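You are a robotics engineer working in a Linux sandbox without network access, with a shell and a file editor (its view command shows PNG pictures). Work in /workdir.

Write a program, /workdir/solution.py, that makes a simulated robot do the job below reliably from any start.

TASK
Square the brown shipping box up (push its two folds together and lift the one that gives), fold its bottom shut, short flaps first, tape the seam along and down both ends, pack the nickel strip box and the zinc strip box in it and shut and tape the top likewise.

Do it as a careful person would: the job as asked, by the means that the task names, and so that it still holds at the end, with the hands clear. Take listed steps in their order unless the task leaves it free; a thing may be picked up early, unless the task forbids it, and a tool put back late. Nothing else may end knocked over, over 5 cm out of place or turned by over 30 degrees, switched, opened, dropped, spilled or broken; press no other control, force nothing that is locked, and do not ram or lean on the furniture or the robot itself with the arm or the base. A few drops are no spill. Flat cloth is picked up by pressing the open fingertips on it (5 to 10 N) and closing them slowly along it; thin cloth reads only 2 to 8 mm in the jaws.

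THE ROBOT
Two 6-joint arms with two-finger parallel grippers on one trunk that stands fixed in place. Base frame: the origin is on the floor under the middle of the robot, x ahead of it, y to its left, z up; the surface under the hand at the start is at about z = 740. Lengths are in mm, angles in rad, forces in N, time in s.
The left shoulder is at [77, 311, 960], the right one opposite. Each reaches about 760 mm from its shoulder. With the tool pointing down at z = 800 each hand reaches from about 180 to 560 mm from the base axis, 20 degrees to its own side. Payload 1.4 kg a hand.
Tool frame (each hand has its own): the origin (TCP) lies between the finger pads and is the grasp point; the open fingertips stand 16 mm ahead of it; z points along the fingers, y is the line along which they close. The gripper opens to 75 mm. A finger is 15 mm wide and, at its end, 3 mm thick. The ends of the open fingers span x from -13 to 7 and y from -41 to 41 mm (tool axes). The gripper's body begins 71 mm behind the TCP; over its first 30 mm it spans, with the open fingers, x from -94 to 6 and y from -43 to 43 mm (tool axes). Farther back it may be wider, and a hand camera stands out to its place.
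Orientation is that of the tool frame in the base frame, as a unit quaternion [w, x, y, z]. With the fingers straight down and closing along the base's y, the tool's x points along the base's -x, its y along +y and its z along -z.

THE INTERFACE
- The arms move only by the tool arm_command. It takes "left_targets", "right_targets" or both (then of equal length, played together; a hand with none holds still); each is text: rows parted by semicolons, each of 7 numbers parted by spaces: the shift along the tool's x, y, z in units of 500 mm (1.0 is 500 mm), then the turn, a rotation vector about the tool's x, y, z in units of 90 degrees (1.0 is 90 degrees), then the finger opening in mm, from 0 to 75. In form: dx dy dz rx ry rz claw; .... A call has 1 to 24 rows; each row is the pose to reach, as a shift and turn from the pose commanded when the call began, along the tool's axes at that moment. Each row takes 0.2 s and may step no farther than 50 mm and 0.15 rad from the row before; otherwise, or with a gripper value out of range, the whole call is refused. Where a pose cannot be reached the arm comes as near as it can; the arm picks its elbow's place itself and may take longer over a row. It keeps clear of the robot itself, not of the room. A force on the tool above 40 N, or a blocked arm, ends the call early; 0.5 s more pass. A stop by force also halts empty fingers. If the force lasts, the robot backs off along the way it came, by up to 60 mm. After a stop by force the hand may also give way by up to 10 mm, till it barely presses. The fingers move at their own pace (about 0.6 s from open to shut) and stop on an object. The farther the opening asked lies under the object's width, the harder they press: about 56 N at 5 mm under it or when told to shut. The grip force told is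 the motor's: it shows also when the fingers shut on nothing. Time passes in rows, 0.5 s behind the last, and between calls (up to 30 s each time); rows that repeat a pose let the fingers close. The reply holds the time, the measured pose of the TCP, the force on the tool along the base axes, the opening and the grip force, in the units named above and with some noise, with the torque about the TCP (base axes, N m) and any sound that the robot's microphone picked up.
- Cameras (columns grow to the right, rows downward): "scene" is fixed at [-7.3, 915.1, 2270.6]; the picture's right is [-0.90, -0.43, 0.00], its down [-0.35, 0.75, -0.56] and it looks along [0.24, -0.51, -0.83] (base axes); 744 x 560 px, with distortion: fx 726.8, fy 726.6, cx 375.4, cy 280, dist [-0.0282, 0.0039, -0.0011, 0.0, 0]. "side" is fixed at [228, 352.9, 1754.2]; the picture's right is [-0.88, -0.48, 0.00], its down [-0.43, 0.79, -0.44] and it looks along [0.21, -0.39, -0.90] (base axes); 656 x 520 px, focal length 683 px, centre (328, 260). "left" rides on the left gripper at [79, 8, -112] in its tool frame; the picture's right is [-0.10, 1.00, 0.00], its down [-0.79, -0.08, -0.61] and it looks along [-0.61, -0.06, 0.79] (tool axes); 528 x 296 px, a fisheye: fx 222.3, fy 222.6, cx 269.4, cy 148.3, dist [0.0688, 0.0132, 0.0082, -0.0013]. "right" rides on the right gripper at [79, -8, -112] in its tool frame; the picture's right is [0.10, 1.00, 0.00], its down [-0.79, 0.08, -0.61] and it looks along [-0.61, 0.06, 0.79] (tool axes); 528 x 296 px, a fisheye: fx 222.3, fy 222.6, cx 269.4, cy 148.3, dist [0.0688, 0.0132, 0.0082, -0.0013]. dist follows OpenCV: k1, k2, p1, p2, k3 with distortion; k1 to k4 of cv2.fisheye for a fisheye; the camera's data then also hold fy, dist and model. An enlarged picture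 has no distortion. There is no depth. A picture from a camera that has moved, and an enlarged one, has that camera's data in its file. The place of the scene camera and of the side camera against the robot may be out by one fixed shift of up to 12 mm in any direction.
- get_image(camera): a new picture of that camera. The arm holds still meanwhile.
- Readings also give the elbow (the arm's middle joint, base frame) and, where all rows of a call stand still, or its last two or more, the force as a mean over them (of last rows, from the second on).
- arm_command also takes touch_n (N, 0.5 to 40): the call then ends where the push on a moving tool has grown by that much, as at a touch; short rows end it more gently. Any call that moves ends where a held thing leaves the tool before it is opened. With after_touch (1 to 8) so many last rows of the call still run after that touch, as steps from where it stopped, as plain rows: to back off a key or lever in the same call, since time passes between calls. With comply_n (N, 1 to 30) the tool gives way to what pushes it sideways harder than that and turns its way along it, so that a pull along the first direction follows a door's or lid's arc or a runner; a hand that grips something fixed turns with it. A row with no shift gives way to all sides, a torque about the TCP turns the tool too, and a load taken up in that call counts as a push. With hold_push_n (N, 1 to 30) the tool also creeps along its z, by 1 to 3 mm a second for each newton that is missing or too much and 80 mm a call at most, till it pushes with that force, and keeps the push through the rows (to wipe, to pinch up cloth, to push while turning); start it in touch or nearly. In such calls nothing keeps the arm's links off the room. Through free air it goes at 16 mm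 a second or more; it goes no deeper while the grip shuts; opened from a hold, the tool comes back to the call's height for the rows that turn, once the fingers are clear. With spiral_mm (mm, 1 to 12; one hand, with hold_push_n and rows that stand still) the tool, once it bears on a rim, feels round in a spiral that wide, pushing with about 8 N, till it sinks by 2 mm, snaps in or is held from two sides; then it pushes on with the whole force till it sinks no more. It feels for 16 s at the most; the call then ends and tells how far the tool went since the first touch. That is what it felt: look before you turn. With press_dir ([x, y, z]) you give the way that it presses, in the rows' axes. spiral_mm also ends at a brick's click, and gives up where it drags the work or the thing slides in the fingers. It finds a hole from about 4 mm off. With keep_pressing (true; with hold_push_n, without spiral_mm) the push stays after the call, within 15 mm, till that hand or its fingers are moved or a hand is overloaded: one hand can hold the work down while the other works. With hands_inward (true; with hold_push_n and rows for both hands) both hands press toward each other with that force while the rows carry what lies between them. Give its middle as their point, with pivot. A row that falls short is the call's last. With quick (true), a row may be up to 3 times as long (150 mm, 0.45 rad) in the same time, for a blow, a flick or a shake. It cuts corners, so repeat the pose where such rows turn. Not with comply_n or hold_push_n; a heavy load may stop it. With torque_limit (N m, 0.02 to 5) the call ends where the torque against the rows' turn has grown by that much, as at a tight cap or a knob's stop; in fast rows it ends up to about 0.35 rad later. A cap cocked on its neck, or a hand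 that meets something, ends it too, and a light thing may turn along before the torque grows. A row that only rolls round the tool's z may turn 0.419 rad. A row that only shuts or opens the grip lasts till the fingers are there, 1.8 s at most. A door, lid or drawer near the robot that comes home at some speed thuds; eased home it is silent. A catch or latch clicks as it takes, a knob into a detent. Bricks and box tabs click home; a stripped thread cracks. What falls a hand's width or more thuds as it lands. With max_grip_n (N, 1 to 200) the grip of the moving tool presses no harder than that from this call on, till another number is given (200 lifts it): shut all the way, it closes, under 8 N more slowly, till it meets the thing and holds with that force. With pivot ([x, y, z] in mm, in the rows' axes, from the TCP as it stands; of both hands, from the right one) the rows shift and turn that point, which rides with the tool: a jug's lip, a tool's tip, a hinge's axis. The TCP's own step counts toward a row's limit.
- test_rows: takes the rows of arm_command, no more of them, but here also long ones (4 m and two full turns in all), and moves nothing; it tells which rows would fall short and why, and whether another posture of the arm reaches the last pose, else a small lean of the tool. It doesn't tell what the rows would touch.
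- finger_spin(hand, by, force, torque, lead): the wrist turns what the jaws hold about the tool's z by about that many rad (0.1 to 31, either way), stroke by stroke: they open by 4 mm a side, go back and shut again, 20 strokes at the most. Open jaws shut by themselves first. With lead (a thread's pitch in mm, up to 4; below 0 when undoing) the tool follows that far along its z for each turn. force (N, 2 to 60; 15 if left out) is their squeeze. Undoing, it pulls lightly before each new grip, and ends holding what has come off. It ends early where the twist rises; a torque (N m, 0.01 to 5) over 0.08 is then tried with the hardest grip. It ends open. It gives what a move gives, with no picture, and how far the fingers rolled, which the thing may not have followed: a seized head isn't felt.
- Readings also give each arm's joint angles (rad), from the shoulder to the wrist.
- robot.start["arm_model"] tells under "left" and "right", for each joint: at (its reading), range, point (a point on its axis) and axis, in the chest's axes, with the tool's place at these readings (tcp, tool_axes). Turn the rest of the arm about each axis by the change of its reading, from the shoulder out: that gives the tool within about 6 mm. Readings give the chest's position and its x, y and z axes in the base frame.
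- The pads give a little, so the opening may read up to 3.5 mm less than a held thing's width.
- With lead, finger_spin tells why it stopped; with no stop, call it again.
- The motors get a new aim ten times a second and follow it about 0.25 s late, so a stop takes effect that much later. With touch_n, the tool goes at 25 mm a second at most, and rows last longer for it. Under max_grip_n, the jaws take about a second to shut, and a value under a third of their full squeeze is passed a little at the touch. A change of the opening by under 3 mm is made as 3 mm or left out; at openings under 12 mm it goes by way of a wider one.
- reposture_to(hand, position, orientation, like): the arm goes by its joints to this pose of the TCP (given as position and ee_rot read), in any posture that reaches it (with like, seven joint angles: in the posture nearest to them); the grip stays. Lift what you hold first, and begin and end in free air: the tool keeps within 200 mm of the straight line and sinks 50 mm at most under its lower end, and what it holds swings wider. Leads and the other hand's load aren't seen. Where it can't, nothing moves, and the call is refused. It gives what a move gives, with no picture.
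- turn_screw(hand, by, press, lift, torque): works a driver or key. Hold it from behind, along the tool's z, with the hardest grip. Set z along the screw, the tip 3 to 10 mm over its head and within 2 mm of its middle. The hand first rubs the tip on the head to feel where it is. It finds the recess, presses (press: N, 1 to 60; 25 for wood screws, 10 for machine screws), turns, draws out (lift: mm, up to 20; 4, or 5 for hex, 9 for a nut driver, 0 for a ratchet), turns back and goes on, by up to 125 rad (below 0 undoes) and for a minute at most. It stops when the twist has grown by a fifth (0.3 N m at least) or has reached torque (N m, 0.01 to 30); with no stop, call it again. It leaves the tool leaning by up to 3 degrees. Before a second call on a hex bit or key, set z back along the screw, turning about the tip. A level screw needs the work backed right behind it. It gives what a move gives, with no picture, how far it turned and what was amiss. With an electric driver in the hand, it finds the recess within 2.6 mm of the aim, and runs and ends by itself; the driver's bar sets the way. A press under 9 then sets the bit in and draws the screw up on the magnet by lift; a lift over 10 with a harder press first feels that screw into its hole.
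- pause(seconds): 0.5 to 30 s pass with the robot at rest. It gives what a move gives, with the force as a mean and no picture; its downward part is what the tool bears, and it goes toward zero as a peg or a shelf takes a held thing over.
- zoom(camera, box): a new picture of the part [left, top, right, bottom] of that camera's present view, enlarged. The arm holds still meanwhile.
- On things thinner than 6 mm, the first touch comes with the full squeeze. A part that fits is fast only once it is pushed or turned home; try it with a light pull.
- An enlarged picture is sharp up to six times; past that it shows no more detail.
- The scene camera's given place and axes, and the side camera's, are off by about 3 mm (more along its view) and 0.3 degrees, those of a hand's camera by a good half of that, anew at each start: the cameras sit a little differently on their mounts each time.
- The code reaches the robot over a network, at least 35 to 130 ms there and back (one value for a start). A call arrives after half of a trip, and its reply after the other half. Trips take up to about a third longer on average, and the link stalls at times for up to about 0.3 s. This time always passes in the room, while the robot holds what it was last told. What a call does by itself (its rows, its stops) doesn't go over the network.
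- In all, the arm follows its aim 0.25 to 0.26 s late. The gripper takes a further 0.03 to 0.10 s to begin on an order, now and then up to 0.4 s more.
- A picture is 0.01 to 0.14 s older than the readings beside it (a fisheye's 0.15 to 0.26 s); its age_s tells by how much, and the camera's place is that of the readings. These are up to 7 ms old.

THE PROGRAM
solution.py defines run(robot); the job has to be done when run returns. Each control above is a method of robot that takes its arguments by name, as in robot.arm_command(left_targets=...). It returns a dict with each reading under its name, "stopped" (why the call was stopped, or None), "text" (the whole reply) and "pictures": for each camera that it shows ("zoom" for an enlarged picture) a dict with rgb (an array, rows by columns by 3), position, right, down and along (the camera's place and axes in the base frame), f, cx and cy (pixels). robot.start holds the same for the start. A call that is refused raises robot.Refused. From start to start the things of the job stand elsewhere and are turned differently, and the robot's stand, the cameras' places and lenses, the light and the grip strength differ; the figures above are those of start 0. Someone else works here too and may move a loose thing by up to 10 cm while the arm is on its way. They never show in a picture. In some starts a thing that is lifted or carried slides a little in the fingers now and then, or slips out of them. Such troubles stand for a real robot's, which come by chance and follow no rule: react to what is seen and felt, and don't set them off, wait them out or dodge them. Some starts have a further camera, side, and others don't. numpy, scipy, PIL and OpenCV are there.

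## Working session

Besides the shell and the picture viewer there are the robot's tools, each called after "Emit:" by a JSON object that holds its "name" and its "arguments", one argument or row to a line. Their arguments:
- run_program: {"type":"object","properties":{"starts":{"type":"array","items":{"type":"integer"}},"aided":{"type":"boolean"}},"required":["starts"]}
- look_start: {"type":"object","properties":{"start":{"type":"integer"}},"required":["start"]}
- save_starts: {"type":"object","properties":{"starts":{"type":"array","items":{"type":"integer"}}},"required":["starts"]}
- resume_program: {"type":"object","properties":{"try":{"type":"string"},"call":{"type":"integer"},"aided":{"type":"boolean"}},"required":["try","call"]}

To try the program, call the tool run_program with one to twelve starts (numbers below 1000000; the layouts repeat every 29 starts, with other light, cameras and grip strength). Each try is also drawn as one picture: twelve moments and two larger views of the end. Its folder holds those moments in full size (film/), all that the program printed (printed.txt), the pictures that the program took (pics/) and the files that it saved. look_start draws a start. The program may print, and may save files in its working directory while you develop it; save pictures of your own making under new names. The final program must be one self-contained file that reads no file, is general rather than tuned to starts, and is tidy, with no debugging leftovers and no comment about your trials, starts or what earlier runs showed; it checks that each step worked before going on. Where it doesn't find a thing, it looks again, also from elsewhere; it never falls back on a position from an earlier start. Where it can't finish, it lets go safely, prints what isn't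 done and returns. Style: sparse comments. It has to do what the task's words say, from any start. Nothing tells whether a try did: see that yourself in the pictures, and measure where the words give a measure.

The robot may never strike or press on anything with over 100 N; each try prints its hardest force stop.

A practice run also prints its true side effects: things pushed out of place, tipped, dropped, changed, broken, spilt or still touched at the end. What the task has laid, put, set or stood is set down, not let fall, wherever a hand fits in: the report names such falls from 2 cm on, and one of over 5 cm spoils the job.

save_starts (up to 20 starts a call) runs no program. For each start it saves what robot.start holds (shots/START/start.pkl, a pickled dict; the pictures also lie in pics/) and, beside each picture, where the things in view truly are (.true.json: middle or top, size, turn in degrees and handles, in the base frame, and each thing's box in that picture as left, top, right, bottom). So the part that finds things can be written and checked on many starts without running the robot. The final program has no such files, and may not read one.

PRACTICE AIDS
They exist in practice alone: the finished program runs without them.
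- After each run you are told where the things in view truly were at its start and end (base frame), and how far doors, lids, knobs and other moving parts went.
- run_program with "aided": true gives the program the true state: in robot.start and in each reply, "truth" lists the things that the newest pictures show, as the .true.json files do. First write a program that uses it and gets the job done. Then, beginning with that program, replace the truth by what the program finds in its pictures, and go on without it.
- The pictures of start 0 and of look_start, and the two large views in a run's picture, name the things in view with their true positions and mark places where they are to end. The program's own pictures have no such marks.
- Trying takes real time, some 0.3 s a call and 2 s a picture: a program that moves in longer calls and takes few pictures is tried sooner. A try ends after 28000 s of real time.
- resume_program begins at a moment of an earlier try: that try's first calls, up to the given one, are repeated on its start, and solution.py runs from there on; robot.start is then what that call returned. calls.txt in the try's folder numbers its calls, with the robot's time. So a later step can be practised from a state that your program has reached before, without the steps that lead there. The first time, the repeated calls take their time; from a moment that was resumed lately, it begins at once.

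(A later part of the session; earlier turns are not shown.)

```bash
cd /workdir && cat src/a_geo.py src/b_arm.py
```

```text
"""Squares a flat shipping box, shuts and tapes its bottom, packs it, shuts and tapes its top."""
import re
from collections import Counter
from functools import partial
from itertools import product

import cv2
import numpy as np
from scipy.optimize import minimize

X, Y, Z = np.eye(3)
DOWN = np.diag([-1.0, 1.0, -1.0])
TABLE = 740.0
rad, deg, norm = np.radians, np.degrees, np.linalg.norm


class Trouble(Exception):
    """A step did not have its effect."""


# ---------------------------------------------------------------- geometry

def vec(*values):
    return np.array(values, float)


def unit(v):
    return v / norm(v)


def cross(a, b):
    return np.array([a[1] * b[2] - a[2] * b[1], a[2] * b[0] - a[0] * b[2], a[0] * b[1] - a[1] * b[0]])


def sin(degrees):
    return np.sin(rad(degrees))


def cos(degrees):
    return np.cos(rad(degrees))


def wrap(degrees, period=360):
    return (degrees + period / 2) % period - period / 2


def heading(v):
    return deg(np.arctan2(v[1], v[0]))


def rot(w):
    return cv2.Rodrigues(np.asarray(w, float))[0]


def rotvec(R):
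    return cv2.Rodrigues(np.ascontiguousarray(R))[0].ravel()


def Rx(degrees):
    return rot(X * rad(degrees))


def Ry(degrees):
    return rot(Y * rad(degrees))


def Rz(degrees):
    return rot(Z * rad(degrees))


def from_quaternion(q):
    return rot(unit(vec(*q[1:]) + 1e-12) * 2 * np.arctan2(norm(q[1:]), q[0]))


def to_quaternion(R):
    w = rotvec(R) + 1e-12
    return np.r_[np.cos(norm(w) / 2), np.sin(norm(w) / 2) * unit(w)]


def aim(z, x_hint):
    z = unit(z)
    x = unit(x_hint - z * (x_hint @ z))
    return np.c_[x, cross(z, x), z]


def turn_about(axis, a, b):
    return np.arctan2(axis @ cross(a, b), a @ b - (a @ axis) * (b @ axis))


def block(centre, half, R=np.eye(3)):
    """A cuboid as four rows: its centre and its three half edges."""
    return np.vstack([centre, (R * half).T])


def placed(blocks, R, p):
    blocks = np.asarray(blocks) @ R.T
    blocks[:, 0] += p
    return blocks


def corners(blocks):
    signs = np.array([(1, *s) for s in product((-1, 0, 1), repeat=3)], float)
    return (signs @ np.asarray(blocks)).reshape(-1, 3)


def distance(points, blocks):
    """Signed distance from each point to the nearest block."""
    half = norm(blocks[:, 1:], axis=2)
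    local = (points[None] - blocks[:, :1]) @ (blocks[:, 1:] / half[..., None]).transpose(0, 2, 1)
    over = np.abs(local) - half[:, None]
    return (norm(np.maximum(over, 0), axis=2) + np.minimum(over.max(2), 0)).min(0)


def hits(origin, rays, blocks):
    inverse = np.linalg.inv(blocks[:, 1:])
    start = (origin - blocks[:, :1]) @ inverse
    step = rays @ inverse + 1e-12
    a, b = (-1 - start) / step, (1 - start) / step
    return (np.maximum(np.minimum(a, b).max(2), 0) < np.maximum(a, b).min(2)).any(0)


# ---------------------------------------------------------------- arms

JOINTS = [0, 1, 3, 4, 5, 6]
STIFFNESS = vec(80, 80, 80, 10, 10, 10)
FRICTION = rad(vec(0.35, 1.2, 1.2, 1.0, 0.9, 0.9))
TIP = vec(0, 0, 15)
BLOCKED = 95  # a command farther than this from the tool would stop the arm


class Chain:
    def __init__(self, model, chest):
        self.home = vec(*model["at"])[JOINTS]
        self.low, self.high = np.array(model["range"])[JOINTS].T
        self.axes = np.array([unit(vec(*model["axis"][i])) for i in JOINTS])
        self.points = np.array(model["point"])[JOINTS] + chest
        self.p = vec(*model["tcp"]) + chest
        self.R = aim(vec(*model["tool_axes"][2]), vec(*model["tool_axes"][0]))
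        self.wrist = self.points[5] + self.axes[5] * ((self.points[4] - self.points[5]) @ self.axes[5])

    def links(self, q):
        R, t, axes, points = np.eye(3), np.zeros(3), [], []
        for axis, point, angle in zip(self.axes, self.points, q - self.home):
            axes.append(R @ axis)
            points.append(R @ point + t)
            R = R @ rot(axis * angle)
            t = points[-1] - R @ point
        return R @ self.p + t, R @ self.R, np.array(axes), np.array(points)

    def pose(self, q):
        return self.links(q)[:2]

    def solve(self, p, R, offsets=0):
        """Joint angles for a pose, and how many degrees they keep from the nearest limit."""
        A, P, R = self.axes, self.points, R @ self.R.T
        wrist = p + R @ (self.wrist - self.p) - P[0]
        base = turn_about(A[0], self.wrist - P[0], wrist)
        back = rot(-base * A[0])
        wrist, R = back @ wrist + P[0], back @ R
        side = np.arccos(np.clip(R @ A[5] @ A[1], -1, 1)) - np.arccos(A[5] @ A[1])
        side *= np.sign(A[4] @ cross(A[1], A[5]))
        pitch = turn_about(A[1], rot(side * A[4]) @ A[5], R @ A[5])
        roll = turn_about(A[5], self.R[:, 0], rot(-side * A[4]) @ rot(-pitch * A[1]) @ R @ self.R[:, 0])
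        span = wrist - rot(pitch * A[1]) @ (self.wrist - P[3]) - P[1]
        upper, fore = P[2] - P[1], P[3] - P[2]
        bend = (span @ span - upper @ upper - fore @ fore) / (2 * norm(upper) * norm(fore))
        elbow = np.arccos(np.clip(bend, -1, 0.985)) - turn_about(A[1], upper, fore)
        shoulder = turn_about(A[1], upper + rot(elbow * A[1]) @ fore, span)
        q = self.home + [base, shoulder, elbow, pitch - shoulder - elbow, side, roll]
        low, high = self.low + offsets, self.high + offsets
        q = rad(wrap(deg(q - (low + high) / 2))) + (low + high) / 2
        slack = min(deg(np.minimum(q - low, high - q).min()), (0.96 - bend) * 60)
        return np.clip(q, low, high), slack


class Goal:
    """Where the tool point `at` is to be, and the force that it is to exert there."""

    def __init__(self, p, R, gap=None, force=(0, 0, 0), at=TIP):
        self.p, self.R, self.gap, self.force, self.at = vec(*p), R, gap, vec(*force), vec(*at)

    @property
    def tcp(self):
        return self.p - self.R @ self.at

    def but(self, shift=0, **changes):
        goal = Goal(**{**vars(self), **changes})
        goal.p = goal.p + shift
        return goal


def hand_parts(gap):
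    """Convex pieces of a hand in its tool frame: two fingers, palm, camera and wrist."""
    finger = ((6, 15, 3), (-8, 15, 3), (6, -10, 11), (-32, -10, 11), (6, -32, 19), (-55, -32, 19), (-95, -52, 20),
              (6, -55, 24), (6, -20, 0), (-45, -20, 0), (6, -55, 0))
    wide = max(43, gap / 2 + 25)
    parts = [[(x, k * (gap / 2 + width), z) for x, z, width in finger] for k in (-1, 1)]
    parts += [list(product((-95, -45, 6), (-wide, 0, wide), (-56, -90))), list(product((35, 65, 100), (-22, 22), (-100, -138)))]
    parts += [[(-44 + 40 * cos(a), 40 * sin(a), z) for a in range(0, 360, 60) for z in (-110, -160, -205)]]
    return [np.array(part, float) for part in parts]


class Arm:
    """One arm. `error` holds its joint offsets and base shift; poses and goals are corrected by it."""

    def __init__(self, name, reply):
        self.name, self.side = name, 1 if name == "left" else -1
        self.chain = Chain(reply["arm_model"][name], vec(*reply["chest position"]))
        self.error = np.zeros(9)
        self.unload()
        self.read(reply)
        self.resync()
        self.sent, self.adrift = self.chain.pose(self.joints), True

    def unload(self):
        self.load, self.grip, self.mass, self.mass_at, self.held = None, None, 0.0, np.zeros(3), np.zeros((0, 3))

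    def read(self, reply):
        self.joints = vec(*reply[self.name + "_joint angles"])[JOINTS]
        self.gap = reply[self.name + "_finger_gap"]

    def resync(self):
        gap = self.goal.gap if hasattr(self, "goal") else 75
        self.q, self.lead = self.joints + self.error[:6], np.zeros(6)
        self.goal = Goal(self.point(), self.pose()[1], gap)

    def pose(self, q=None):
        p, R = self.chain.pose(self.joints + self.error[:6] if q is None else q)
        return p + self.error[6:], R

    def point(self, at=TIP):
        p, R = self.pose()
        return p + R @ at

    def lag(self):
        return self.point(self.goal.at) - self.goal.p

    def solve(self, goal):
        return self.chain.solve(goal.tcp - self.error[6:], goal.R, self.error[:6])

    def parts(self, q, gap):
        p, R, _, joints = self.chain.links(q)
        limbs = [np.array([a + (b - a) * t + 40 * d for t in (0, 0.3, 0.6, 1) for d in (X, Y, Z, -Y, -Z)])
                 for a, b in (joints[[3, 2]], joints[[2, 1]])]
        return [part + self.error[6:] for part in [h @ R.T + p for h in hand_parts(gap) + [self.held]] + limbs]

    def body(self, q, gap):
        return np.vstack(self.parts(q, gap)[:-1])

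    def fold(self, q):
        """The room between the hand's camera and the upper arm."""
        p, R, _, (_, shoulder, elbow, *_) = self.chain.links(q - self.error[:6])
        points, along = hand_parts(0)[3] @ R.T + p - shoulder, unit(elbow - shoulder)
        return norm(points - np.outer(np.clip(points @ along, 0, norm(elbow - shoulder)), along), axis=1).min() - 30

    def command(self, goal):
        """The pose to send so that the soft joints come to rest at the goal."""
        q = self.solve(goal)[0]
        self.lead = np.clip(self.lead + (q - self.q) / 0.004, -1, 1)
        self.q, self.goal = q, goal
        p, R, axes, points = self.chain.links(q)
        torque = np.cross(axes, p + R @ goal.at - points) @ goal.force
        torque += np.cross(axes, p + R @ self.mass_at - points) @ Z * 9.81 * self.mass
        give = self.lead * FRICTION + torque / 1000 / STIFFNESS
        q = q - self.error[:6] + give / max(1, norm(give @ np.cross(axes, p - points)) / BLOCKED)
        return self.chain.pose(np.clip(q, self.chain.low + 0.005, self.chain.high - 0.005))

    def push(self):
        """The force at the tool point, from how far it is held off its goal."""
        p, R, axes, points = self.chain.links(self.q)
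        J = np.cross(axes, p + R @ self.goal.at - points)
        return self.goal.force - np.linalg.solve(J.T @ (J / STIFFNESS[:, None]) / 1000, self.lag())


def between(p0, R0, p1, R1, t):
    return p0 + (p1 - p0) * t, rot(rotvec(R1 @ R0.T) * t) @ R0


def pieces(*ratios):
    return max(1, int(np.ceil(max(ratios) - 1e-6)))


def worst(margins):
    return -4 * np.log(np.exp(-np.clip(np.hstack(margins), -1000, 45) / 4).sum())


def best_of(options, margins):
    return max(options, key=lambda option: worst(margins(option)))


def optimum(options, steps, margins):
    """The best that a local search finds from the three best options."""
    def cost(x):
        return -worst(margins(vec(*x)))

    results = [minimize(cost, x, method="Nelder-Mead", options={"maxfev": 120, "initial_simplex": np.vstack([x, x + np.diag(steps)])})
               for x in sorted(options, key=cost)[:3]]
    return min(results, key=lambda result: result.fun).x


class Arms:
    def __init__(self, robot):
        self.robot = robot
        self.left, self.right = Arm("left", robot.start), Arm("right", robot.start)
        self.both = (self.left, self.right)
        self.sounds = ""
        self.obstacles = {"shelf": [block((20, 0, 868), (152, 490, 40)), block((0, 0, 1200), (55, 55, 310))],
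                          "table": [block((400, 0, TABLE - 100), (900, 1200, 100))]}

    def call(self, control, **arguments):
        reply = getattr(self.robot, control)(**arguments)
        if "left_position" in reply:
            for arm in self.both:
                arm.read(reply)
        self.sounds += str(reply.get("heard") or "")
        return reply

    def wait(self, seconds):
        for _ in range(pieces(seconds / 30)):
            self.call("pause", seconds=seconds / pieces(seconds / 30))

    def move(self, paths, step=30, turn=0.1, hold=1):
        """Leads each arm's tool through its goals, in step with the other."""
        paths = {arm: [path] if isinstance(path, Goal) else path for arm, path in paths.items()}
        rows = {arm: [] for arm in paths}
        for i in range(max(map(len, paths.values()))):
            legs = {}
            for arm, path in paths.items():
                b, a = path[min(i, len(path) - 1)], arm.goal
                legs[arm] = a.but(p=a.tcp + a.R @ b.at), b.but(gap=a.gap if b.gap is None else b.gap)
            n = max(pieces(norm(b.p - a.p) / step, norm(rotvec(b.R @ a.R.T)) / turn, norm(b.force - a.force) / 2.5)
                    for a, b in legs.values())
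            for t in np.arange(1, n + 1) / n:
                poses = {}
                for arm, (a, b) in legs.items():
                    goal = Goal(*between(a.p, a.R, b.p, b.R, t), b.gap, a.force + (b.force - a.force) * t, b.at)
                    poses[arm] = (*(rows[arm][-1][:2] if rows[arm] else arm.sent), *arm.command(goal))
                m = max(pieces(norm(p1 - p0) / 48, norm(rotvec(R1 @ R0.T)) / 0.145) for p0, R0, p1, R1 in poses.values())
                for arm in paths:
                    rows[arm] += [(*between(*poses[arm], (j + 1) / m), arm.goal.gap) for j in range(m)]
        self.send({arm: r + r[-1:] * hold for arm, r in rows.items()})

    def send(self, rows):
        while count := min(map(len, rows.values())):
            count, targets = pieces(count / pieces(count / 24)), {}
            for arm, part in rows.items():
                p0, R0 = arm.sent
                lines = [np.r_[R0.T @ (p - p0) / 500, rotvec(R0.T @ R) / (np.pi / 2), gap] for p, R, gap in part[:count]]
                targets[arm.name + "_targets"] = "; ".join(" ".join("%.5f" % v for v in line) for line in lines)
            reply = self.call("arm_command", **targets)
            if reply["stopped"]:
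                for arm in rows:
                    arm.sent, arm.adrift = arm.chain.pose(arm.joints), True
                    arm.resync()
                raise Trouble("a move was stopped: %s" % reply["stopped"])
            for arm, key in product(rows, reply):
                if key.startswith(arm.name) and "reach" in key:  # a row that falls short ends the call for both arms
                    arm.adrift, count = True, min(count, *map(int, re.findall(r"row (\d+)", reply[key]) or [count]))
            for arm, part in rows.items():
                arm.sent, rows[arm] = part[count - 1][:2], part[count:]

    def firm_up(self, *arms):
        """Adds the level force that the tools lack to stand at their goals."""
        self.move({arm: arm.goal.but(force=np.r_[np.clip(arm.push()[:2], -6, 6), arm.goal.force[2]]) for arm in arms}, hold=2)

    def grip(self, arm, gap):
        self.move({arm: arm.goal.but(gap=gap)}, hold=4)

    def anchor(self, arm):
        """Makes the commanded pose exactly known; for use in free air."""
        p, R = arm.chain.pose(arm.joints)
        try:
            self.call("reposture_to", hand=arm.name, position=p.tolist(), orientation=to_quaternion(R).tolist(),
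                      like=np.insert(arm.joints, 2, 0).tolist())
        except self.robot.Refused:
            return
        arm.resync()
        arm.sent, arm.adrift = (p, R), False

    def clearance(self, arm, postures, gap=None, ignore=()):
        gap = max(arm.gap, arm.goal.gap) if gap is None else gap
        points = np.vstack([arm.body(q, gap) for q in postures])
        room = distance(points, np.vstack([b for name, b in self.obstacles.items() if name not in ignore]))
        if "arm" not in ignore:
            other = self.right if arm is self.left else self.left
            room = np.minimum(room, norm(points[:, None] - other.body(other.q, other.gap), axis=2).min(1) - 30)
        return np.minimum(room.reshape(len(postures), -1).min(1), [arm.fold(q) for q in postures])

    def margins(self, arm, goals, ignore=(), held=None):
        """How far the goals keep from joint limits and from obstacles, both in about millimetres."""
        postures, slacks = zip(*map(arm.solve, goals))
        before, arm.held = arm.held, arm.held if held is None else held
        room = self.clearance(arm, postures, max(goal.gap or 0 for goal in goals), ignore)
        arm.held = before
        return np.r_[2 * np.array(slacks), room]

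    def eased(self, arm, goal):
        """The goal, with the hand leaning towards its shoulder as far as it must to get there."""
        axis = unit(cross(goal.p - arm.chain.points[0], Z))
        return max((goal.but(R=rot(axis * rad(a)) @ goal.R) for a in range(31)), key=lambda g: min(arm.solve(g)[1], 3))

    def home(self, arm):
        return Goal((290, 330 * arm.side, 1000), Ry(-15) @ DOWN)

    def travel(self, arm, goal, hold=1):
        """Goes to a goal by the joints, over or round what is in the way."""
        def detours(g):
            away = unit(arm.chain.points[0] * (1, 1, 0) - g.p * (1, 1, 0))
            shifts = (70 * Z, -70 * g.R[:, 2], 150 * Z + 30 * away, 60 * Z + 90 * away, 230 * Z + 70 * away)
            return [[]] + [[q] for q, slack in (arm.solve(g.but(s)) for s in shifts) if slack > -12]

        def steps(route):
            return [a + (b - a) * t for a, b in zip(route, route[1:])
                    for n in [pieces(np.abs(b - a).max() / 0.09)] for t in np.arange(1, n + 1) / n]

        if arm.adrift:
            self.anchor(arm)
        end, home = arm.solve(goal)[0], arm.solve(self.home(arm))[0]
        gap = max(arm.gap, arm.goal.gap if goal.gap is None else goal.gap)
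        routes = [[arm.q, *a, *m, *b, end] for m in ([], [home]) for a in detours(arm.goal) for b in detours(goal)]
        routes.sort(key=lambda route: np.abs(np.diff(route, axis=0)).max(1).sum() + 0.05 * len(route))
        near = np.minimum(self.clearance(arm, [arm.q, end], gap), 25) - 2
        best, best_room = None, -np.inf
        for path in map(steps, routes):
            rise = 3 * np.arange(len(path))
            room = (self.clearance(arm, path, gap) - np.minimum(22, np.minimum(near[0] + rise, near[1] + rise[::-1]))).min()
            if room > best_room:
                best, best_room = path, room
            if room >= 0:
                break
        way = [Goal(*arm.pose(q), goal.gap, at=(0, 0, 0)) for q in best[:-1]]
        pace = 0.5 if arm.load else 1
        self.move({arm: way + [goal]}, step=48 * pace, turn=0.145 * pace, hold=hold)
        if arm.adrift:
            self.anchor(arm)
            self.move({arm: goal}, hold=hold)

    def park(self, *arms):
        for arm in arms or self.both:
            self.travel(arm, self.home(arm))
```

```bash
cd /workdir && cat src/c_see.py src/d_things.py
```

```text
# ---------------------------------------------------------------- seeing

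# Each colour as a depth in u = log(R/G), v = log(B/G): positive inside.
COLOURS = {
    "card": lambda u, v: np.minimum(u - v - 0.35, 0.45 - u - v),
    "red": lambda u, v: np.minimum(u - 0.55, u + v - 0.4),
    "gun": lambda u, v: u - v - 0.9,
    "nickel": lambda u, v: np.minimum(v - u - 0.42, -0.17 - u),
    "zinc": lambda u, v: np.minimum(-0.55 - u - v, -0.25 - u),
    "table": lambda u, v: np.minimum(np.minimum(-0.1 - u - v, 0.5 + u + v), 0.3 - np.abs(u - v)),
}
CARD_CHROMA = vec(0.27, -0.33)
# Spreads of the six joint offsets, the base shift, and the camera's shift and turn on its mount.
HAND_ERROR = np.r_[rad([0.5, 0.7, 0.7, 2.5, 2.5, 2.5]), [0.8] * 3, [1.7] * 3, rad([0.17] * 3)]
HAND_PLAY = np.r_[rad([0.08, 0.12, 0.12, 0.3, 0.35, 0.3]), [0.5] * 3, [0.1] * 3, rad([0.03] * 3)]
FIXED_ERROR = np.r_[[0] * 9, [8] * 3, rad([0.3] * 3)]
FIXED_PLAY = FIXED_ERROR / 4
BLEED = 0.4  # px by which a colour may reach beyond its edge


class Eye:
    def __init__(self, name, arm=None):
        self.name, self.arm, self.mount_error, self.cast, self.mount = name, arm, np.zeros(6), np.zeros(2), None
        self.play = HAND_PLAY if arm else FIXED_PLAY
        self.spread = np.diag(HAND_ERROR if arm else FIXED_ERROR)
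        if arm:  # the readings are true near the middle of an arm's reach
            p, _, axes, points = arm.chain.links(arm.chain.solve(vec(300, 300 * arm.side, 800), DOWN)[0])
            self.spread[6:9, :6] = -np.cross(axes, p - points).T * HAND_ERROR[:6]

    @property
    def error(self):
        return np.r_[self.arm.error if self.arm else np.zeros(9), self.mount_error]

    @error.setter
    def error(self, values):
        self.mount_error = values[9:]
        if self.arm:
            self.arm.error = values[:9]


class View:
    def __init__(self, eye, picture, arms):
        self.eye, self.play, self.lens = eye, eye.play, {k: v for k, v in picture.items() if k != "rgb"}
        self.p, self.R = vec(*picture["position"]), aim(vec(*picture["along"]), vec(*picture["right"]))
        if eye.arm:
            self.joints = eye.arm.joints
            p, R = eye.arm.chain.pose(self.joints)
            self.mount = R.T @ (self.p - p), R.T @ self.R
            eye.mount = eye.mount or self.mount
        else:
            self.mount = self.p, self.R
        self.settle(eye.error)
        rgb = cv2.GaussianBlur(picture["rgb"].astype(np.float32), (0, 0), 0.8) + 4
        self.chroma, self.light = np.log(rgb[..., ::2] / rgb[..., 1:2]), rgb.max(2)
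        hidden = np.zeros(rgb.shape[:2], np.uint8)
        for arm in arms:
            for i, part in enumerate(arm.parts(arm.joints + arm.error[:6], arm.gap)):
                part = part[(part - self.p) @ self.R[:, 2] > 0.1 * norm(part - self.p, axis=1)]
                if len(part) > 2 and (arm is not eye.arm or i < 3):
                    cv2.fillConvexPoly(hidden, cv2.convexHull(np.int32(self.project(part))), 1)
        self.clear = (cv2.dilate(hidden, np.ones((7, 7))) == 0) & (cv2.erode(self.light, np.ones((3, 3))) > 14)

    def settle(self, error):
        """Sets the camera's pose for these errors; returns how it shifts and turns with each."""
        p, R, J = np.zeros(3), np.eye(3), np.zeros((6, 15))
        if self.eye.arm:
            p, R, axes, points = self.eye.arm.chain.links(self.joints + error[:6])
            J[:3, :6], J[3:, :6] = np.cross(axes, p + R @ self.mount[0] - points).T, axes.T
        J[:3, 6:9], J[:3, 9:12], J[3:, 12:] = np.eye(3), R, R
        self.p, self.R = p + error[6:9] + R @ (self.mount[0] + error[9:12]), R @ rot(error[12:]) @ self.mount[1]
        return J

    def project(self, points):
        lens, local = self.lens, (points - self.p) @ self.R
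        if lens.get("model") == "fisheye":
            r = norm(local[:, :2], axis=1) + 1e-9
            a = np.minimum(np.arctan2(r, local[:, 2]), 1.5)
            flat = local[:, :2] * (a * np.polyval([*lens["dist"][::-1], 1], a * a) / r)[:, None]
        else:
            k1, k2, p1, p2, k3 = lens.get("dist", np.zeros(5))
            x, y = np.clip(local[:, :2] / np.maximum(local[:, 2:], 1), -1.5, 1.5).T
            r = x * x + y * y
            gain = np.polyval([k3, k2, k1, 1], r) + 2 * p1 * y + 2 * p2 * x
            flat = np.c_[x * gain + p2 * r, y * gain + p1 * r]
        return flat * (lens["f"], lens.get("fy", lens["f"])) + (lens["cx"], lens["cy"])

    def depth(self, colour):
        """How far inside a colour each pixel is; NaN where the robot is in the way."""
        u, v = np.moveaxis(self.chroma - self.eye.cast, 2, 0)
        return np.where(self.clear, COLOURS[colour](u, v), np.nan).astype(np.float32)

    def outline(self, blocks, spacing):
        """Points on the silhouette of the blocks: block index, place in it, pixel and outward normal."""
        index, place, along = [], [], []
        for i, j in product(range(len(blocks)), range(3)):
            n = int(2 * norm(blocks[i, j + 1]) / spacing + 0.5)
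            for a, b, t in product((-1, 1), (-1, 1), (np.arange(n) + 0.5) / max(n, 1) * 2 - 1):
                index.append(i)
                place.append((1, *np.roll((t, a, b), j)))
                along.append(unit(blocks[i, j + 1]))
        index, place = np.array(index), np.array(place)
        points = np.einsum("nk,nkd->nd", place, blocks[index])
        rays = points - self.p
        out = np.cross(rays, along)
        out *= (0.3 * norm(rays, axis=1) / self.lens["f"] / (norm(out, axis=1) + 1e-9))[:, None]
        plus, minus = hits(self.p, rays + out, blocks), hits(self.p, rays - out, blocks)
        keep = plus != minus
        points, out = points[keep], (out * np.where(plus, -1, 1)[:, None])[keep]
        pixels = self.project(points)
        tangent = self.project(points + np.array(along)[keep]) - pixels
        normal = tangent[:, ::-1] * (1, -1) / (norm(tangent, axis=1)[:, None] + 1e-9)
        normal *= np.sign(((self.project(points + out) - pixels) * normal).sum(1))[:, None]
        return index[keep], place[keep], pixels, normal


def sample(image, pixels):
    if not pixels.size:
        return np.zeros(pixels.shape[:2])
    pixels = pixels.astype(np.float32)
    return cv2.remap(image, pixels[..., 0], pixels[..., 1], cv2.INTER_LINEAR, borderValue=np.nan)


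def edge_offsets(depth, pixels, normals, reach):
    """Along each normal, how far off the colour ends; NaN where it doesn't, and whether it was in view."""
    t = np.arange(-reach - 2, reach + 3)
    d = sample(depth, pixels[:, None] + normals[:, None] * t[:, None])
    ends = (d[:, :-3] > 0) & (d[:, 1:-2] > 0) & (d[:, 2:-1] <= 0) & (d[:, 3:] <= 0)
    offsets = np.where(ends, t[1:-2] + d[:, 1:-2] / np.maximum(d[:, 1:-2] - d[:, 2:-1], 1e-6), np.inf)
    offsets = offsets[np.arange(len(d)), np.abs(offsets).argmin(1)]
    return np.where(np.isinf(offsets), np.nan, offsets), np.isfinite(d[:, reach:reach + 5]).all(1)


class Fit:
    """Fits a shape's silhouette to the edges of its colour in some views, with the play of each camera.

    `x` are the shape's parameters, `spread` how well they are known, `score` the share of the outline that fits.
    With `calibrate`, the errors of the arms and cameras are found along with them."""

    def __init__(self, shape, x, spread, views, colour, calibrate=False, reaches=(24, 16, 10, 6, 4, 3, 3), spacing=9, start=None):
        x, spread, n = vec(*x), vec(*spread), len(x)
        eyes = list(dict.fromkeys(view.eye for view in views)) if calibrate else []
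        size = n + 16 * len(views) + 15 * len(eyes)
        maps = np.zeros((len(views), 15, size))
        for i, view in enumerate(views):
            maps[i, :, n + 15 * i:n + 15 * i + 15] = np.diag(view.play)
            if calibrate:
                j = n + 16 * len(views) + 15 * eyes.index(view.eye)
                maps[i, :, j:j + 15] = view.eye.spread
        depths, z = [view.depth(colour) for view in views], np.zeros(size)
        z[:n] = 0 if start is None else (start - x) / spread
        for reach in reaches:
            now = x + z[:n] * spread
            blocks = shape(now)
            changes = np.array([shape(now + 0.01 * d) - blocks for d in np.diag(spread)]) * 100
            H, g, self.counts = np.eye(size), -z, []
            for bleed, (view, depth, A) in enumerate(zip(views, depths, maps), n + 15 * len(views)):
                twist = view.settle(A @ z + (0 if calibrate else view.eye.error)) @ A
                index, place, pixels, normals = view.outline(blocks, spacing)
                offsets, shown = edge_offsets(depth, pixels + normals * BLEED * z[bleed], normals, reach)
                found = np.isfinite(offsets)
                self.counts.append(((np.abs(offsets[shown]) < 2).sum(), shown.sum()))
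                index, place, pixels, normals, offsets = (a[found] for a in (index, place, pixels, normals, offsets))
                points = np.einsum("nk,nkd->nd", place, blocks[index])
                slope = np.stack([((view.project(points + d) - pixels) * normals).sum(1) for d in np.eye(3)], 1)
                J = -np.c_[slope, np.cross(points - view.p, slope)] @ twist
                J[:, :n], J[:, bleed] = np.einsum("nk,pnkd,nd->np", place, changes[:, index], slope), BLEED
                weight = 1 / (1 + (offsets * 4 / reach) ** 2) / (0.8 + reach / 8) ** 2
                H, g = H + (J.T * weight) @ J, g + (J.T * weight) @ offsets
            z = z + np.linalg.solve(H, g)
        self.x, self.spread = x + z[:n] * spread, np.sqrt(np.diag(np.linalg.inv(H))[:n]) * spread
        self.blocks = shape(self.x)
        self.matched, shown = np.sum(self.counts, axis=0)
        self.score = self.matched / max(shown, 15)
        self.play = norm(z[n:n + 15 * len(views)].reshape(-1, 15), axis=1)
        self.errors = {eye: eye.spread @ e for eye, e in zip(eyes, z[size - 15 * len(eyes):].reshape(-1, 15))}
        for view in views:
            view.settle(view.eye.error)


CELL, MARGIN = 5, 60
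GRID = np.stack(np.meshgrid(np.arange(0, 900, CELL), np.arange(-800, 600, CELL), indexing="ij"), 2)


def plan_view(views, colour, height):
    """How many of the views show a colour at each point of a level grid."""
    points = np.dstack([GRID, np.full(GRID.shape[:2], height)]).reshape(-1, 3)
    return sum(np.float32(sample(view.depth(colour), view.project(points).reshape(GRID.shape)) > 0) for view in views)


def best_place(points, images, yaws, near, within):
    """The place and turn on the grid at which the points, each on its image, gather most."""
    far, best = 1e4 * (norm(GRID - vec(*near), axis=2) > within), (-np.inf, None)
    for yaw in yaws:
        total = -far
        for (i, j), image in zip(np.round((points @ Rz(yaw).T)[:, :2] / CELL).astype(int) + MARGIN, images):
            total = total + image[i:i + GRID.shape[0], j:j + GRID.shape[1]]
        if total.max() > best[0]:
            best = total.max(), vec(*GRID.reshape(-1, 2)[total.argmax()], yaw)
    return best[1]


def search(blocks, views, colour, yaws, near=(400, -100), within=480):
    """Where on the table most of a shape shows its colour."""
    pitch = norm(np.ptp(corners(blocks), axis=0)) / 14
    points = np.vstack([b[0] + np.array(list(product(*[np.linspace(-0.9, 0.9, 2 + int(2 * norm(h) / pitch))
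                                                       for h in b[1:]]))) @ b[1:] for b in blocks])
    points = points[np.unique(np.round(points / pitch * 2), axis=0, return_index=True)[1]]
    heights = TABLE + np.round(points[:, 2] / 12) * 12
    votes = {z: np.pad(plan_view(views, colour, z) - plan_view(views, "table", z) / 2, MARGIN) for z in np.unique(heights)}
    return best_place(points, [votes[z] for z in heights], yaws, near, within)


def find_table(views, seed):
    """The table's bounds, and the place of the leaflet that hides its far part."""
    green = np.uint8(plan_view(views, "table", TABLE) > 1)
    solid = cv2.morphologyEx(green, cv2.MORPH_OPEN, np.ones((5, 5)))
    count, labels = cv2.connectedComponents(cv2.dilate(solid, np.ones((9, 9))))
    solid *= np.isin(labels, labels[norm(GRID - seed[:2], axis=2) < 260]).astype(np.uint8)
    rows, columns = np.flatnonzero(solid.sum(1) > 16), np.flatnonzero(solid.sum(0) > 16)
    bounds = GRID[rows[[0, -1]], columns[[0, -1]]]
    rim = [(vec(0, y, 0), -X) for y in range(-200, 201, 10)] + [(vec(x, 210 * k, 0), Y * k) for x in range(10, 70, 10) for k in (-1, 1)]
    points = np.array([p + out * d for d in (6, 16, -6, -16) for p, out in rim])
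    image = np.pad(np.float32(green), MARGIN)
    images = [image] * (2 * len(rim)) + [-2 * image] * (2 * len(rim))
    return bounds, best_place(points, images, range(-24, 25, 2), (620, bounds[:, 1].mean() + 80), 220)
# ---------------------------------------------------------------- the things

LONG, SHORT, CARD, FLAP = 200.0, 140.0, 3.5, 70.4
HINGE = (46.0, 42.0)  # of the long and short flaps, from the middle of the walls
FLAP_WIDTH = (195.0, 132.0)
FLAT = 2.3  # the shear of the flat box


def carton(shear=90, upper=(0, 0, 0, 0), lower=(0, 0, 0, 0)):
    """Walls and flaps about the middle of the box, x along the long walls; sides in the order -y, +x, +y, -x."""
    edges = [LONG * X, SHORT * vec(cos(shear), sin(shear), 0)]
    blocks = []
    for i in range(4):
        sign, kind = 1 if i < 2 else -1, i % 2
        along = unit(edges[kind]) * sign
        out = cross(along, Z)
        middle = edges[1 - kind] * (sign if kind else -sign) / 2 + out * CARD / 2
        blocks.append([middle, edges[kind] / 2 + along, out * CARD / 2, Z * HINGE[kind]])
        for end, angle in ((1, upper[i]), (-1, lower[i])):
            tip = Z * end * cos(angle) - out * sin(angle)
            blocks.append([middle + Z * end * HINGE[kind] + tip * FLAP / 2, along * FLAP_WIDTH[kind] / 2,
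                           cross(along, tip) * CARD / 2, tip * FLAP / 2])
    return np.array(blocks)


def lying(shear=FLAT):
    """The box on a long wall, its bottom towards -x; the origin is under the middle of that wall."""
    blocks = carton(shear)
    blocks[:, 0] += vec(cos(shear), sin(shear), 0) * SHORT / 2 + Y * CARD
    return blocks @ np.c_[-Y, Z, -X].T


def on_table(blocks, x):
    return placed(blocks, Rz(x[2]), vec(x[0], x[1], TABLE))


RISE = {"bottom": HINGE[0] + FLAP, "top": HINGE[0] + 1}
RIM = {end: TABLE + rise + HINGE[0] for end, rise in RISE.items()}


def box_shape(up, x):
    """The box with its "side", "bottom" or "top" up. x: place, turn, shear and the four upper flaps' angles."""
    if up == "side":
        return on_table(lying(*x[3:]), x)
    return on_table(placed(carton(x[3], x[4:], [90 * (up == "top")] * 4), np.eye(3), Z * RISE[up]), x)


def lies(x, shear=FLAT):
    return "side", np.r_[x[:3], shear]


def stands(up, x, short=0, long=0):
    return up, np.r_[x[:3], 90, long, short, long, short]


def flap_angle(x, direction):
    """How far the standing box's upper flap on that side is folded in."""
    return x[4 + round((heading(direction) - x[2]) / 90 + 1) % 4]


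def disc(centre, radius, half, count=6):
    return [block(centre, (radius * cos(90 / count), radius * sin(90 / count), half), Rz(180 * i / count)) for i in range(count)]


STRIP = np.array([block((0, 0, 18), (50, 26, 18))])
# The gun as it lies, x towards its head: its red handle and hub, its handle and roll from close by, and all of it.
HANDLE = block((-88, -16.5, 29), (64, 10, 15))
GUN_RED = np.array([HANDLE, *disc((36, 9.5, 54.5), 36, 1)])
GUN_NEAR = np.array([block((-89, -16.5, 29), vec(64, 10.5, 15) - 3.5 * np.roll(cut, i)) for cut in ((0, 1, 1), (1, 0.3, 0.3))
                     for i in range(3)] + disc((37, 9, 29), 54, 24, 12))
GUN = np.array([HANDLE, *disc((37, 9, 29), 54, 29)[::2], block((105, -42, 29), (50, 21, 29))])
ROLLER = vec(141.5, -50.5, 29)
# The leaflet's sloping face and what is behind it, from the middle of its foot.
LEAFLET = np.array([block(Ry(20) @ vec(40, 0, 141), (40, 212, 141), Ry(20))])
```

```bash
cd /workdir && cat src/e_look.py src/f_moves.py
```

```text
# ---------------------------------------------------------------- looking about

CAMERA = vec(79, 0, -112)
# Camera places and picture headings that between them show each joint's offset.
SURVEY = {"right": [((220, -300, 1080), 90), ((380, -100, 1080), 90), ((150, -200, 1160), 90),
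                    ((150, -200, 1080), 270), ((300, -200, 1080), 270), ((380, -200, 1080), 300)],
          "left": [((300, 200, 1020), 60), ((380, 100, 1080), 60), ((220, 0, 1080), 60),
                   ((220, -100, 1080), 210), ((300, -100, 1080), 240), ((300, 100, 1080), 240)]}
STRIPS = ("nickel", "zinc")
LOOSE = {"gun": (GUN_RED, GUN, "red", 360), "nickel": (STRIP, STRIP, "nickel", 180), "zinc": (STRIP, STRIP, "zinc", 180)}


def viewpoint(place, target, up=180, gap=None):
    """The goal that puts the hand's camera at a place, with the target clear of the fingers."""
    return Goal(place, aim(vec(*target) - place, vec(cos(up), sin(up), 0)) @ Ry(24), gap, at=CAMERA)


class Watcher(Arms):
    def __init__(self, robot):
        super().__init__(robot)
        self.eyes = {arm: Eye(arm.name, arm) for arm in self.both}
        self.eyes["scene"] = Eye("scene")
        self.places, self.up = {}, "side"
        self.obstacles["leaflet"] = [block((820, 0, 880), (270, 900, 140))]
        self.obstacles["box"] = [block((400, 0, TABLE), (900, 900, 80))]

    def look(self, who, hiding=None):
        eye = self.eyes[who]
        return View(eye, self.call("get_image", camera=eye.name)["pictures"][eye.name], hiding or self.both)

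    def look_from(self, arm, goal):
        self.travel(arm, goal, hold=2)
        return self.look(arm)

    def calibrate(self):
        """Learns the arms' and cameras' errors from many views of the flat carton; returns the views."""
        self.park()
        views = [self.look(who) for who in self.eyes]
        x = search(lying(), views, "card", range(-90, 90, 6))
        target = box_shape("side", x)[:, 0].mean(0)
        views = []
        for arm in self.both:
            goals = [viewpoint(place, target, up) for place, up in SURVEY[arm.name]]
            views += [self.look_from(arm, goal) for goal in goals if arm.solve(goal)[1] > 0]
            views.append(self.look_from(arm, viewpoint((240, 330 * arm.side - 120, 1120), (430, 310 * arm.side - 140, TABLE))))
            self.park(arm)
        views.append(self.look("scene"))
        fit = Fit(partial(box_shape, "side"), x, (30, 30, 8), views, "card", calibrate=True)
        self.log("calibration", fit.x, fit.score, fit.play.max())
        if fit.score < 0.7 or fit.play.max() > 4.5 or any(good < 0.35 * shown for good, shown in fit.counts if shown > 80):
            raise Trouble("the views of the flat box do not agree")
        inside = corners(fit.blocks * vec(1, 0.8, 0.8, 0.8)[:, None])
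        for eye, error in fit.errors.items():
            eye.error, samples = error, []
            for view in (view for view in views if view.eye is eye):
                view.settle(error)
                pixels = view.project(inside)[None]
                samples.append(sample(view.chroma, pixels)[sample(view.depth("card"), pixels) > 0])
            if sum(map(len, samples)) > 20:
                eye.cast = np.median(np.vstack(samples), axis=0) - CARD_CHROMA
        for arm in self.both:
            arm.resync()
        self.places["box"] = facing(fit.x, views)
        return views

    def survey(self):
        views = self.calibrate()
        self.bounds, self.leaflet = find_table(views, self.places["box"])
        self.obstacles["leaflet"] = on_table(LEAFLET, self.leaflet)
        self.expect(lies(self.places["box"]))
        self.obstacles["box"] = box_shape(*self.expected[0])
        for name in LOOSE:
            self.note(name, self.fit_loose(name, views).x)

    def note(self, name, x):
        self.places[name] = x
        self.obstacles[name] = on_table(LOOSE[name][1], x)

    def gaze(self, arm, target, offsets):
        """A view of the target from the best of some offsets; their y is towards the arm's side."""
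        goals = [viewpoint(target + vec(x, y * arm.side, z), target, 180 - turn * arm.side)
                 for x, y, z in offsets for turn in (0, 30, 60, -30)]
        return self.look_from(arm, best_of(goals, lambda goal: np.minimum(self.margins(arm, [goal]), 35)))

    def fit_loose(self, name, views, x=None):
        shape, _, colour, period = LOOSE[name]
        if x is None:
            x = search(shape, views, colour, range(0, period, 6), (450, self.bounds[:, 1].mean()), 450)
        fit = Fit(lambda x: on_table(shape, x), x, (10, 10, 8), views, colour, reaches=(12, 8, 6, 4, 3, 3), spacing=5)
        fit.good = fit.score > 0.55 and fit.matched > 25
        self.log(name, fit.x, fit.score, fit.matched)
        return fit

    def find_loose(self, name):
        """Looks at the gun or a strip box from above; if it isn't there, looks for it from farther off."""
        arm = self.right if name == "gun" else self.left
        for height in (260, 380, 330):
            x = self.places[name]
            offsets = [(dx, dy, height) for dx in (-70, -140, 0, -210) for dy in (0, 80)]
            views = [self.gaze(arm, vec(x[0], x[1], TABLE + 25), offsets), self.look("scene")]
            fit = self.fit_loose(name, views, x)
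            if not fit.good:
                fit = self.fit_loose(name, views)
            self.note(name, fit.x)
            if fit.good and norm(fit.x[:2] - x[:2]) < 60:
                return fit.x
        raise Trouble("the %s was not found" % name)

    def expect(self, *states):
        """Names the states in which the box may be found next, the likeliest first."""
        self.expected = states

    def note_box(self, up, x):
        self.up, self.places["box"], self.obstacles["box"] = up, x, box_shape(up, x)

    def fit_box(self, up, x, views):
        spread = (15, 15, 6, 0.3 if x[3] < 4 else 8) if up == "side" else (15, 15, 6, 3, 8, 8, 8, 8)
        fit = Fit(partial(box_shape, up), x, spread, views, "card")
        fit.up, fit.good = up, fit.score > 0.65 and fit.matched > 60
        self.log("box", up, fit.x, fit.score, fit.matched)
        return fit

    def find_box(self):
        """Looks at the box from both sides; if it isn't as expected, searches and looks again from higher up."""
        def best(states):
            return max((self.fit_box(*state, views) for state in states), key=lambda fit: fit.good + fit.score)

        def searched(up, x):
            blocks = placed(box_shape(up, np.r_[0, 0, 0, x[3:]]), np.eye(3), -TABLE * Z)
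            return up, np.r_[search(blocks, views, "card", x[2] + np.arange(-72, 73, 6), x[:2], 200), x[3:]]

        up, x = self.expected[0]
        states, shut = self.expected, up != "side" and x[4] > 45
        for height, aside in ((RIM[up] + 105, 250) if shut else (1120, 190), (1170, 190)):  # shut flaps show from low down
            self.note_box(*states[0])
            target = corners(self.obstacles["box"]).mean(0)
            offsets = [(dx, aside + dy, height - target[2]) for dx in (-130, -190, -70) for dy in (0, 60)]
            views = [self.gaze(arm, target, offsets) for arm in self.both]
            self.park()
            views.append(self.look("scene"))
            fit = best(states)
            if fit.score < 0.73:
                states = [searched(*state) for state in states]
                fit = max(fit, best(states), key=lambda fit: fit.good + fit.score)
            if fit.good:
                self.note_box(fit.up, fit.x)
                self.expect((fit.up, fit.x))
                return fit.x
        raise Trouble("the box was not found as it should be")

    def refit_box(self, views, spread, reaches):
        x = self.places["box"]
        fit = Fit(lambda place: box_shape(self.up, np.r_[place, x[3:]]), x[:3], spread, views, "card", reaches=reaches)
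        fit.x = np.r_[fit.x, x[3:]]
        return fit

    def confirm_box(self, *arms):
        """A last look before touching the box, to see that it is still where it was."""
        x = self.places["box"]
        fit = self.refit_box([self.look(who) for who in (*arms, "scene")], (4, 4, 2), (10, 6, 4, 3))
        self.log("confirm", (fit.x - x)[:3], fit.score, fit.counts)
        if fit.score < 0.45 or norm(fit.x[:2] - x[:2]) > 9:
            raise Trouble("the box has been moved")

    def watch_box(self):
        """Sees from the fixed camera whether the box has been dragged."""
        view = self.look("scene")
        view.play = 0 * view.play
        fit = self.refit_box([view], (5, 5, 1.2), (8, 6, 4, 3, 3))
        if fit.score > 0.45 and fit.matched > 30:
            self.places["box"] = fit.x

    def contents(self, x):
        """The strip boxes that are seen in the open box, each with its place along it."""
        view = self.gaze(self.left, vec(*x[:2], TABLE + 40), [(dx, dy, 290) for dx in (0, -40) for dy in (0, 30)])
        found = {}
        for name in STRIPS:
            points = (GRID[plan_view([view], name, TABLE + 40) > 0] - x[:2]) @ Rz(x[2])[:2, :2]
            points = points[(np.abs(points) < (LONG / 2, SHORT / 2)).all(1)]
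            self.log("contents", name, len(points))
            if len(points) > 25:
                found[name] = points[:, 0].mean()
        return found

    def log(self, *a):
        pass

    probe = trace = log


def facing(x, views):
    """The flat carton's place or its half turn, whichever has a dark slot between the upper flaps."""
    def slot(x):
        points = np.array([(along * k, across - 40, 9) for across in range(-12, 13, 2) for along in range(60, 110, 5) for k in (-1, 1)])
        points = points @ Rz(x[2]).T + (*x[:2], TABLE)
        total = 0
        for view in views:
            light = sample(np.where(view.clear, np.log(view.light), np.nan), view.project(points)[None]).reshape(13, -1)
            total += np.nansum(np.minimum(light[0], light[-1]) - light[4:9].min(0))
        return total

    x = max(x, vec(*(x[:2] - 140 * Rz(x[2])[:2, 1]), x[2] + 180), key=slot)
    return vec(*x[:2], wrap(x[2]))


# ---------------------------------------------------------------- the hands' ways, each in the frame of its work

def from_local(x, p, height=TABLE):
    return Rz(x[2]) @ p + (x[0], x[1], height)


def to_local(x, p, height=TABLE):
    return Rz(-x[2]) @ (p - (x[0], x[1], height))


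def framed(x, goals, height=TABLE):
    """Goals given about the place x = (x, y, turn), in the base frame."""
    if not isinstance(goals, Goal):
        return [framed(x, goal, height) for goal in goals]
    return goals.but(p=from_local(x, goals.p, height), R=Rz(x[2]) @ goals.R, force=Rz(x[2]) @ goals.force)


def backstop(z=3, push=0, press=0):
    return Goal((0, 111, z), Rx(-35) @ DOWN, 0, (0, -push, -press), (0, -2.5, 16))


def lifter(y, z, gap=7, force=(0, 0, 0)):
    return Goal((0, y, z), Rx(38) @ DOWN, gap, force, (0, gap / 2 + 2.5, 16))


def wall_push(shear):
    """The push that bends the folds, so that lifting one does not tip the box."""
    return min(18, 2.9 / sin(shear)) * np.clip((50 - shear) / 30, 0, 1)


def rising_wall(shear):
    """The lifting fingers on the wall that rises, a little under its fold."""
    under, slope = np.clip((shear - 20) * 0.4, 0, 18), max(shear, 69)
    p = 135 * vec(-cos(shear), sin(shear)) - under * vec(-cos(slope), sin(slope)) - min(3, under / 3) * vec(sin(shear), cos(shear))
    return lifter(p[0] - 100, p[1] + 2, force=wall_push(shear) * Y)


def on_fold(shear, press=0, radius=135):
    return lifter(-100 - radius * cos(shear), 2 + radius * sin(shear), force=-press * Z)


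def flap_fingers(dip):
    return aim(vec(cos(dip), 0, -sin(dip)), -Y)


def hook(tilt, dip, depth, gap, shift=(0, 0, 0)):
    """The lower finger under the upper long flap of the lying box, as that tilts about its far end."""
    p = vec(115.5, -15, 0) + Ry(tilt) @ vec(-231, 0, 143) + shift
    return Goal(p, flap_fingers(dip), gap, at=(0, gap / 2, 16 - depth))


HOOKING = [hook(0, 60, 0, 75, (-20, 0, 70)), hook(0, 55, 15, 75, (-15, 0, 0)), hook(0, 40, 48, 75, (-4, 0, -3)),
           *(hook(tilt, 40 - tilt, 50, gap) for tilt, gap in ((5, 60), (10, 45), (15, 28), (20, 12)))]


def raising(start, end):
    """From the hooked box at `start` until it stands at `end`, whose x lies along the short walls."""
    first = vec(*(start[:2] + Rz(start[2])[:2, 0] * 31), start[2])
    goals = []
    for tilt, lift in [(20, 12), *((tilt, 15) for tilt in range(30, 91, 10)), (90, -1)]:
        p = Ry(tilt) @ vec(-115.5, -15, 71.5) + Z * (lift + 73 * cos(tilt) + 115.5 * sin(tilt))
        goals.append(framed(first + (end - first) * (tilt - 20) / 70, Goal(p, flap_fingers(tilt), 0, at=(0, 0, -34))))
    return goals + [goals[-1].but(65 * Z, gap=40, R=Rz(30) @ Ry(-14) @ Rz(-30) @ goals[-1].R)]


def on_flap(side, half, radius, angle, lean, force=0, back=0, pitch=0):
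    """A fingertip on the flap that is hinged `half` to that side, folded in by `angle`."""
    out = Y * side
    along, normal = Z * cos(angle) - out * sin(angle), out * cos(angle) + Z * sin(angle)
    R = Rx(-side * lean) @ Ry(-pitch) @ DOWN
    return Goal(out * half - X * back + along * radius + normal * 3, R, 0, -force * normal, (0, 0, 14))


def on_short(side, radius, angle, force=0, lean=35):
    return on_flap(side, 102, radius, angle, lean, force, back=35).but(-4 * Z)


def on_long(side, radius, angle, force=0):
    return on_flap(side, 72, radius, angle, 45, force, pitch=10)


def holding(x, y, z, press=0):
    """The left fingertip on the shut flaps, leaning far out of the gun's way."""
    return Goal((x, y, z + 2), Rx(-55) @ DOWN, 0, -press * Z, (0, -2.5, 15))


def pinching(side, x, z, half, squeeze=0):
    return Goal((x, side * half, z), Rx(-side * 45) @ Ry(-10) @ DOWN, 0, -side * squeeze * Y, (0, -side * 2.5, 15))


def on_strip(turn, pitch=0, along=0, roll=0):
    return framed((0, 0, turn), Goal((along, 0, 31), Rx(roll) @ Ry(-pitch) @ DOWN, 75, at=(0, 0, 0)), 0)


def on_handle(lean):
    return Goal(ROLLER + (-195, 33.5, -6), Ry(-lean) @ DOWN, 75, at=(0, 0, 0))


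HALF_RUN, BEND = 99.0, 17.0
CORNER = HALF_RUN + np.pi / 2 * BEND


def track(way):
    """The roller's middle, the normal into the box and the tangent, `way` from mid-seam towards -x."""
    turn = np.sign(way) * np.clip((abs(way) - HALF_RUN) / BEND, 0, np.pi / 2)
    normal, tangent = vec(np.sin(turn), 0, -np.cos(turn)), vec(-np.cos(turn), 0, -np.sin(turn))
    beyond = np.sign(way) * max(abs(way) - CORNER, 0)
    return vec(-np.clip(way, -HALF_RUN, HALF_RUN), 0, -3) - BEND * normal + beyond * tangent, normal, tangent


def way_of(p):
    along, up = abs(p[0]) - HALF_RUN, p[2] + 3
    if along <= 0 and up > -4:
        return -p[0]
    return -np.sign(p[0]) * (CORNER - up if up <= 0 else HALF_RUN + BEND * np.arctan2(along, up))


def gun_turn(slope):
    """The gun's axes with its handle raised by `slope` from the way it goes."""
    return np.c_[vec(cos(slope), 0, -sin(slope)), vec(sin(slope), 0, cos(slope)), -Y]


def taping(grip, way, out=0, steer=0, slope=None):
    """The hand that holds the gun by `grip`, with the roller on its track or `out` from it."""
    p, normal, _ = track(way)
    slope = slope or np.interp(way, [-CORNER - 45, -CORNER, -90, 0, 95], [79, 73, 68, 54, 40])
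    return Goal(p - out * normal, rot(-normal * rad(steer)) @ gun_turn(slope) @ grip.R, 0, at=roller_in(grip))


def roller_in(grip):
    return grip.R.T @ (ROLLER - grip.p)


def slid(grip, x):
    """The grip after the held thing has shifted by x[:3] and turned by x[3:] degrees about it."""
    R = rot(-rad(x[3:]))
    return grip.but(p=grip.p - R @ x[:3], R=R @ grip.R)


def carried(blocks, grip, p, R):
    return placed(blocks, R @ grip.R.T, p - R @ grip.R.T @ grip.p)


def in_hand(blocks, grip):
    return (corners(blocks) - grip.tcp) @ grip.R
```

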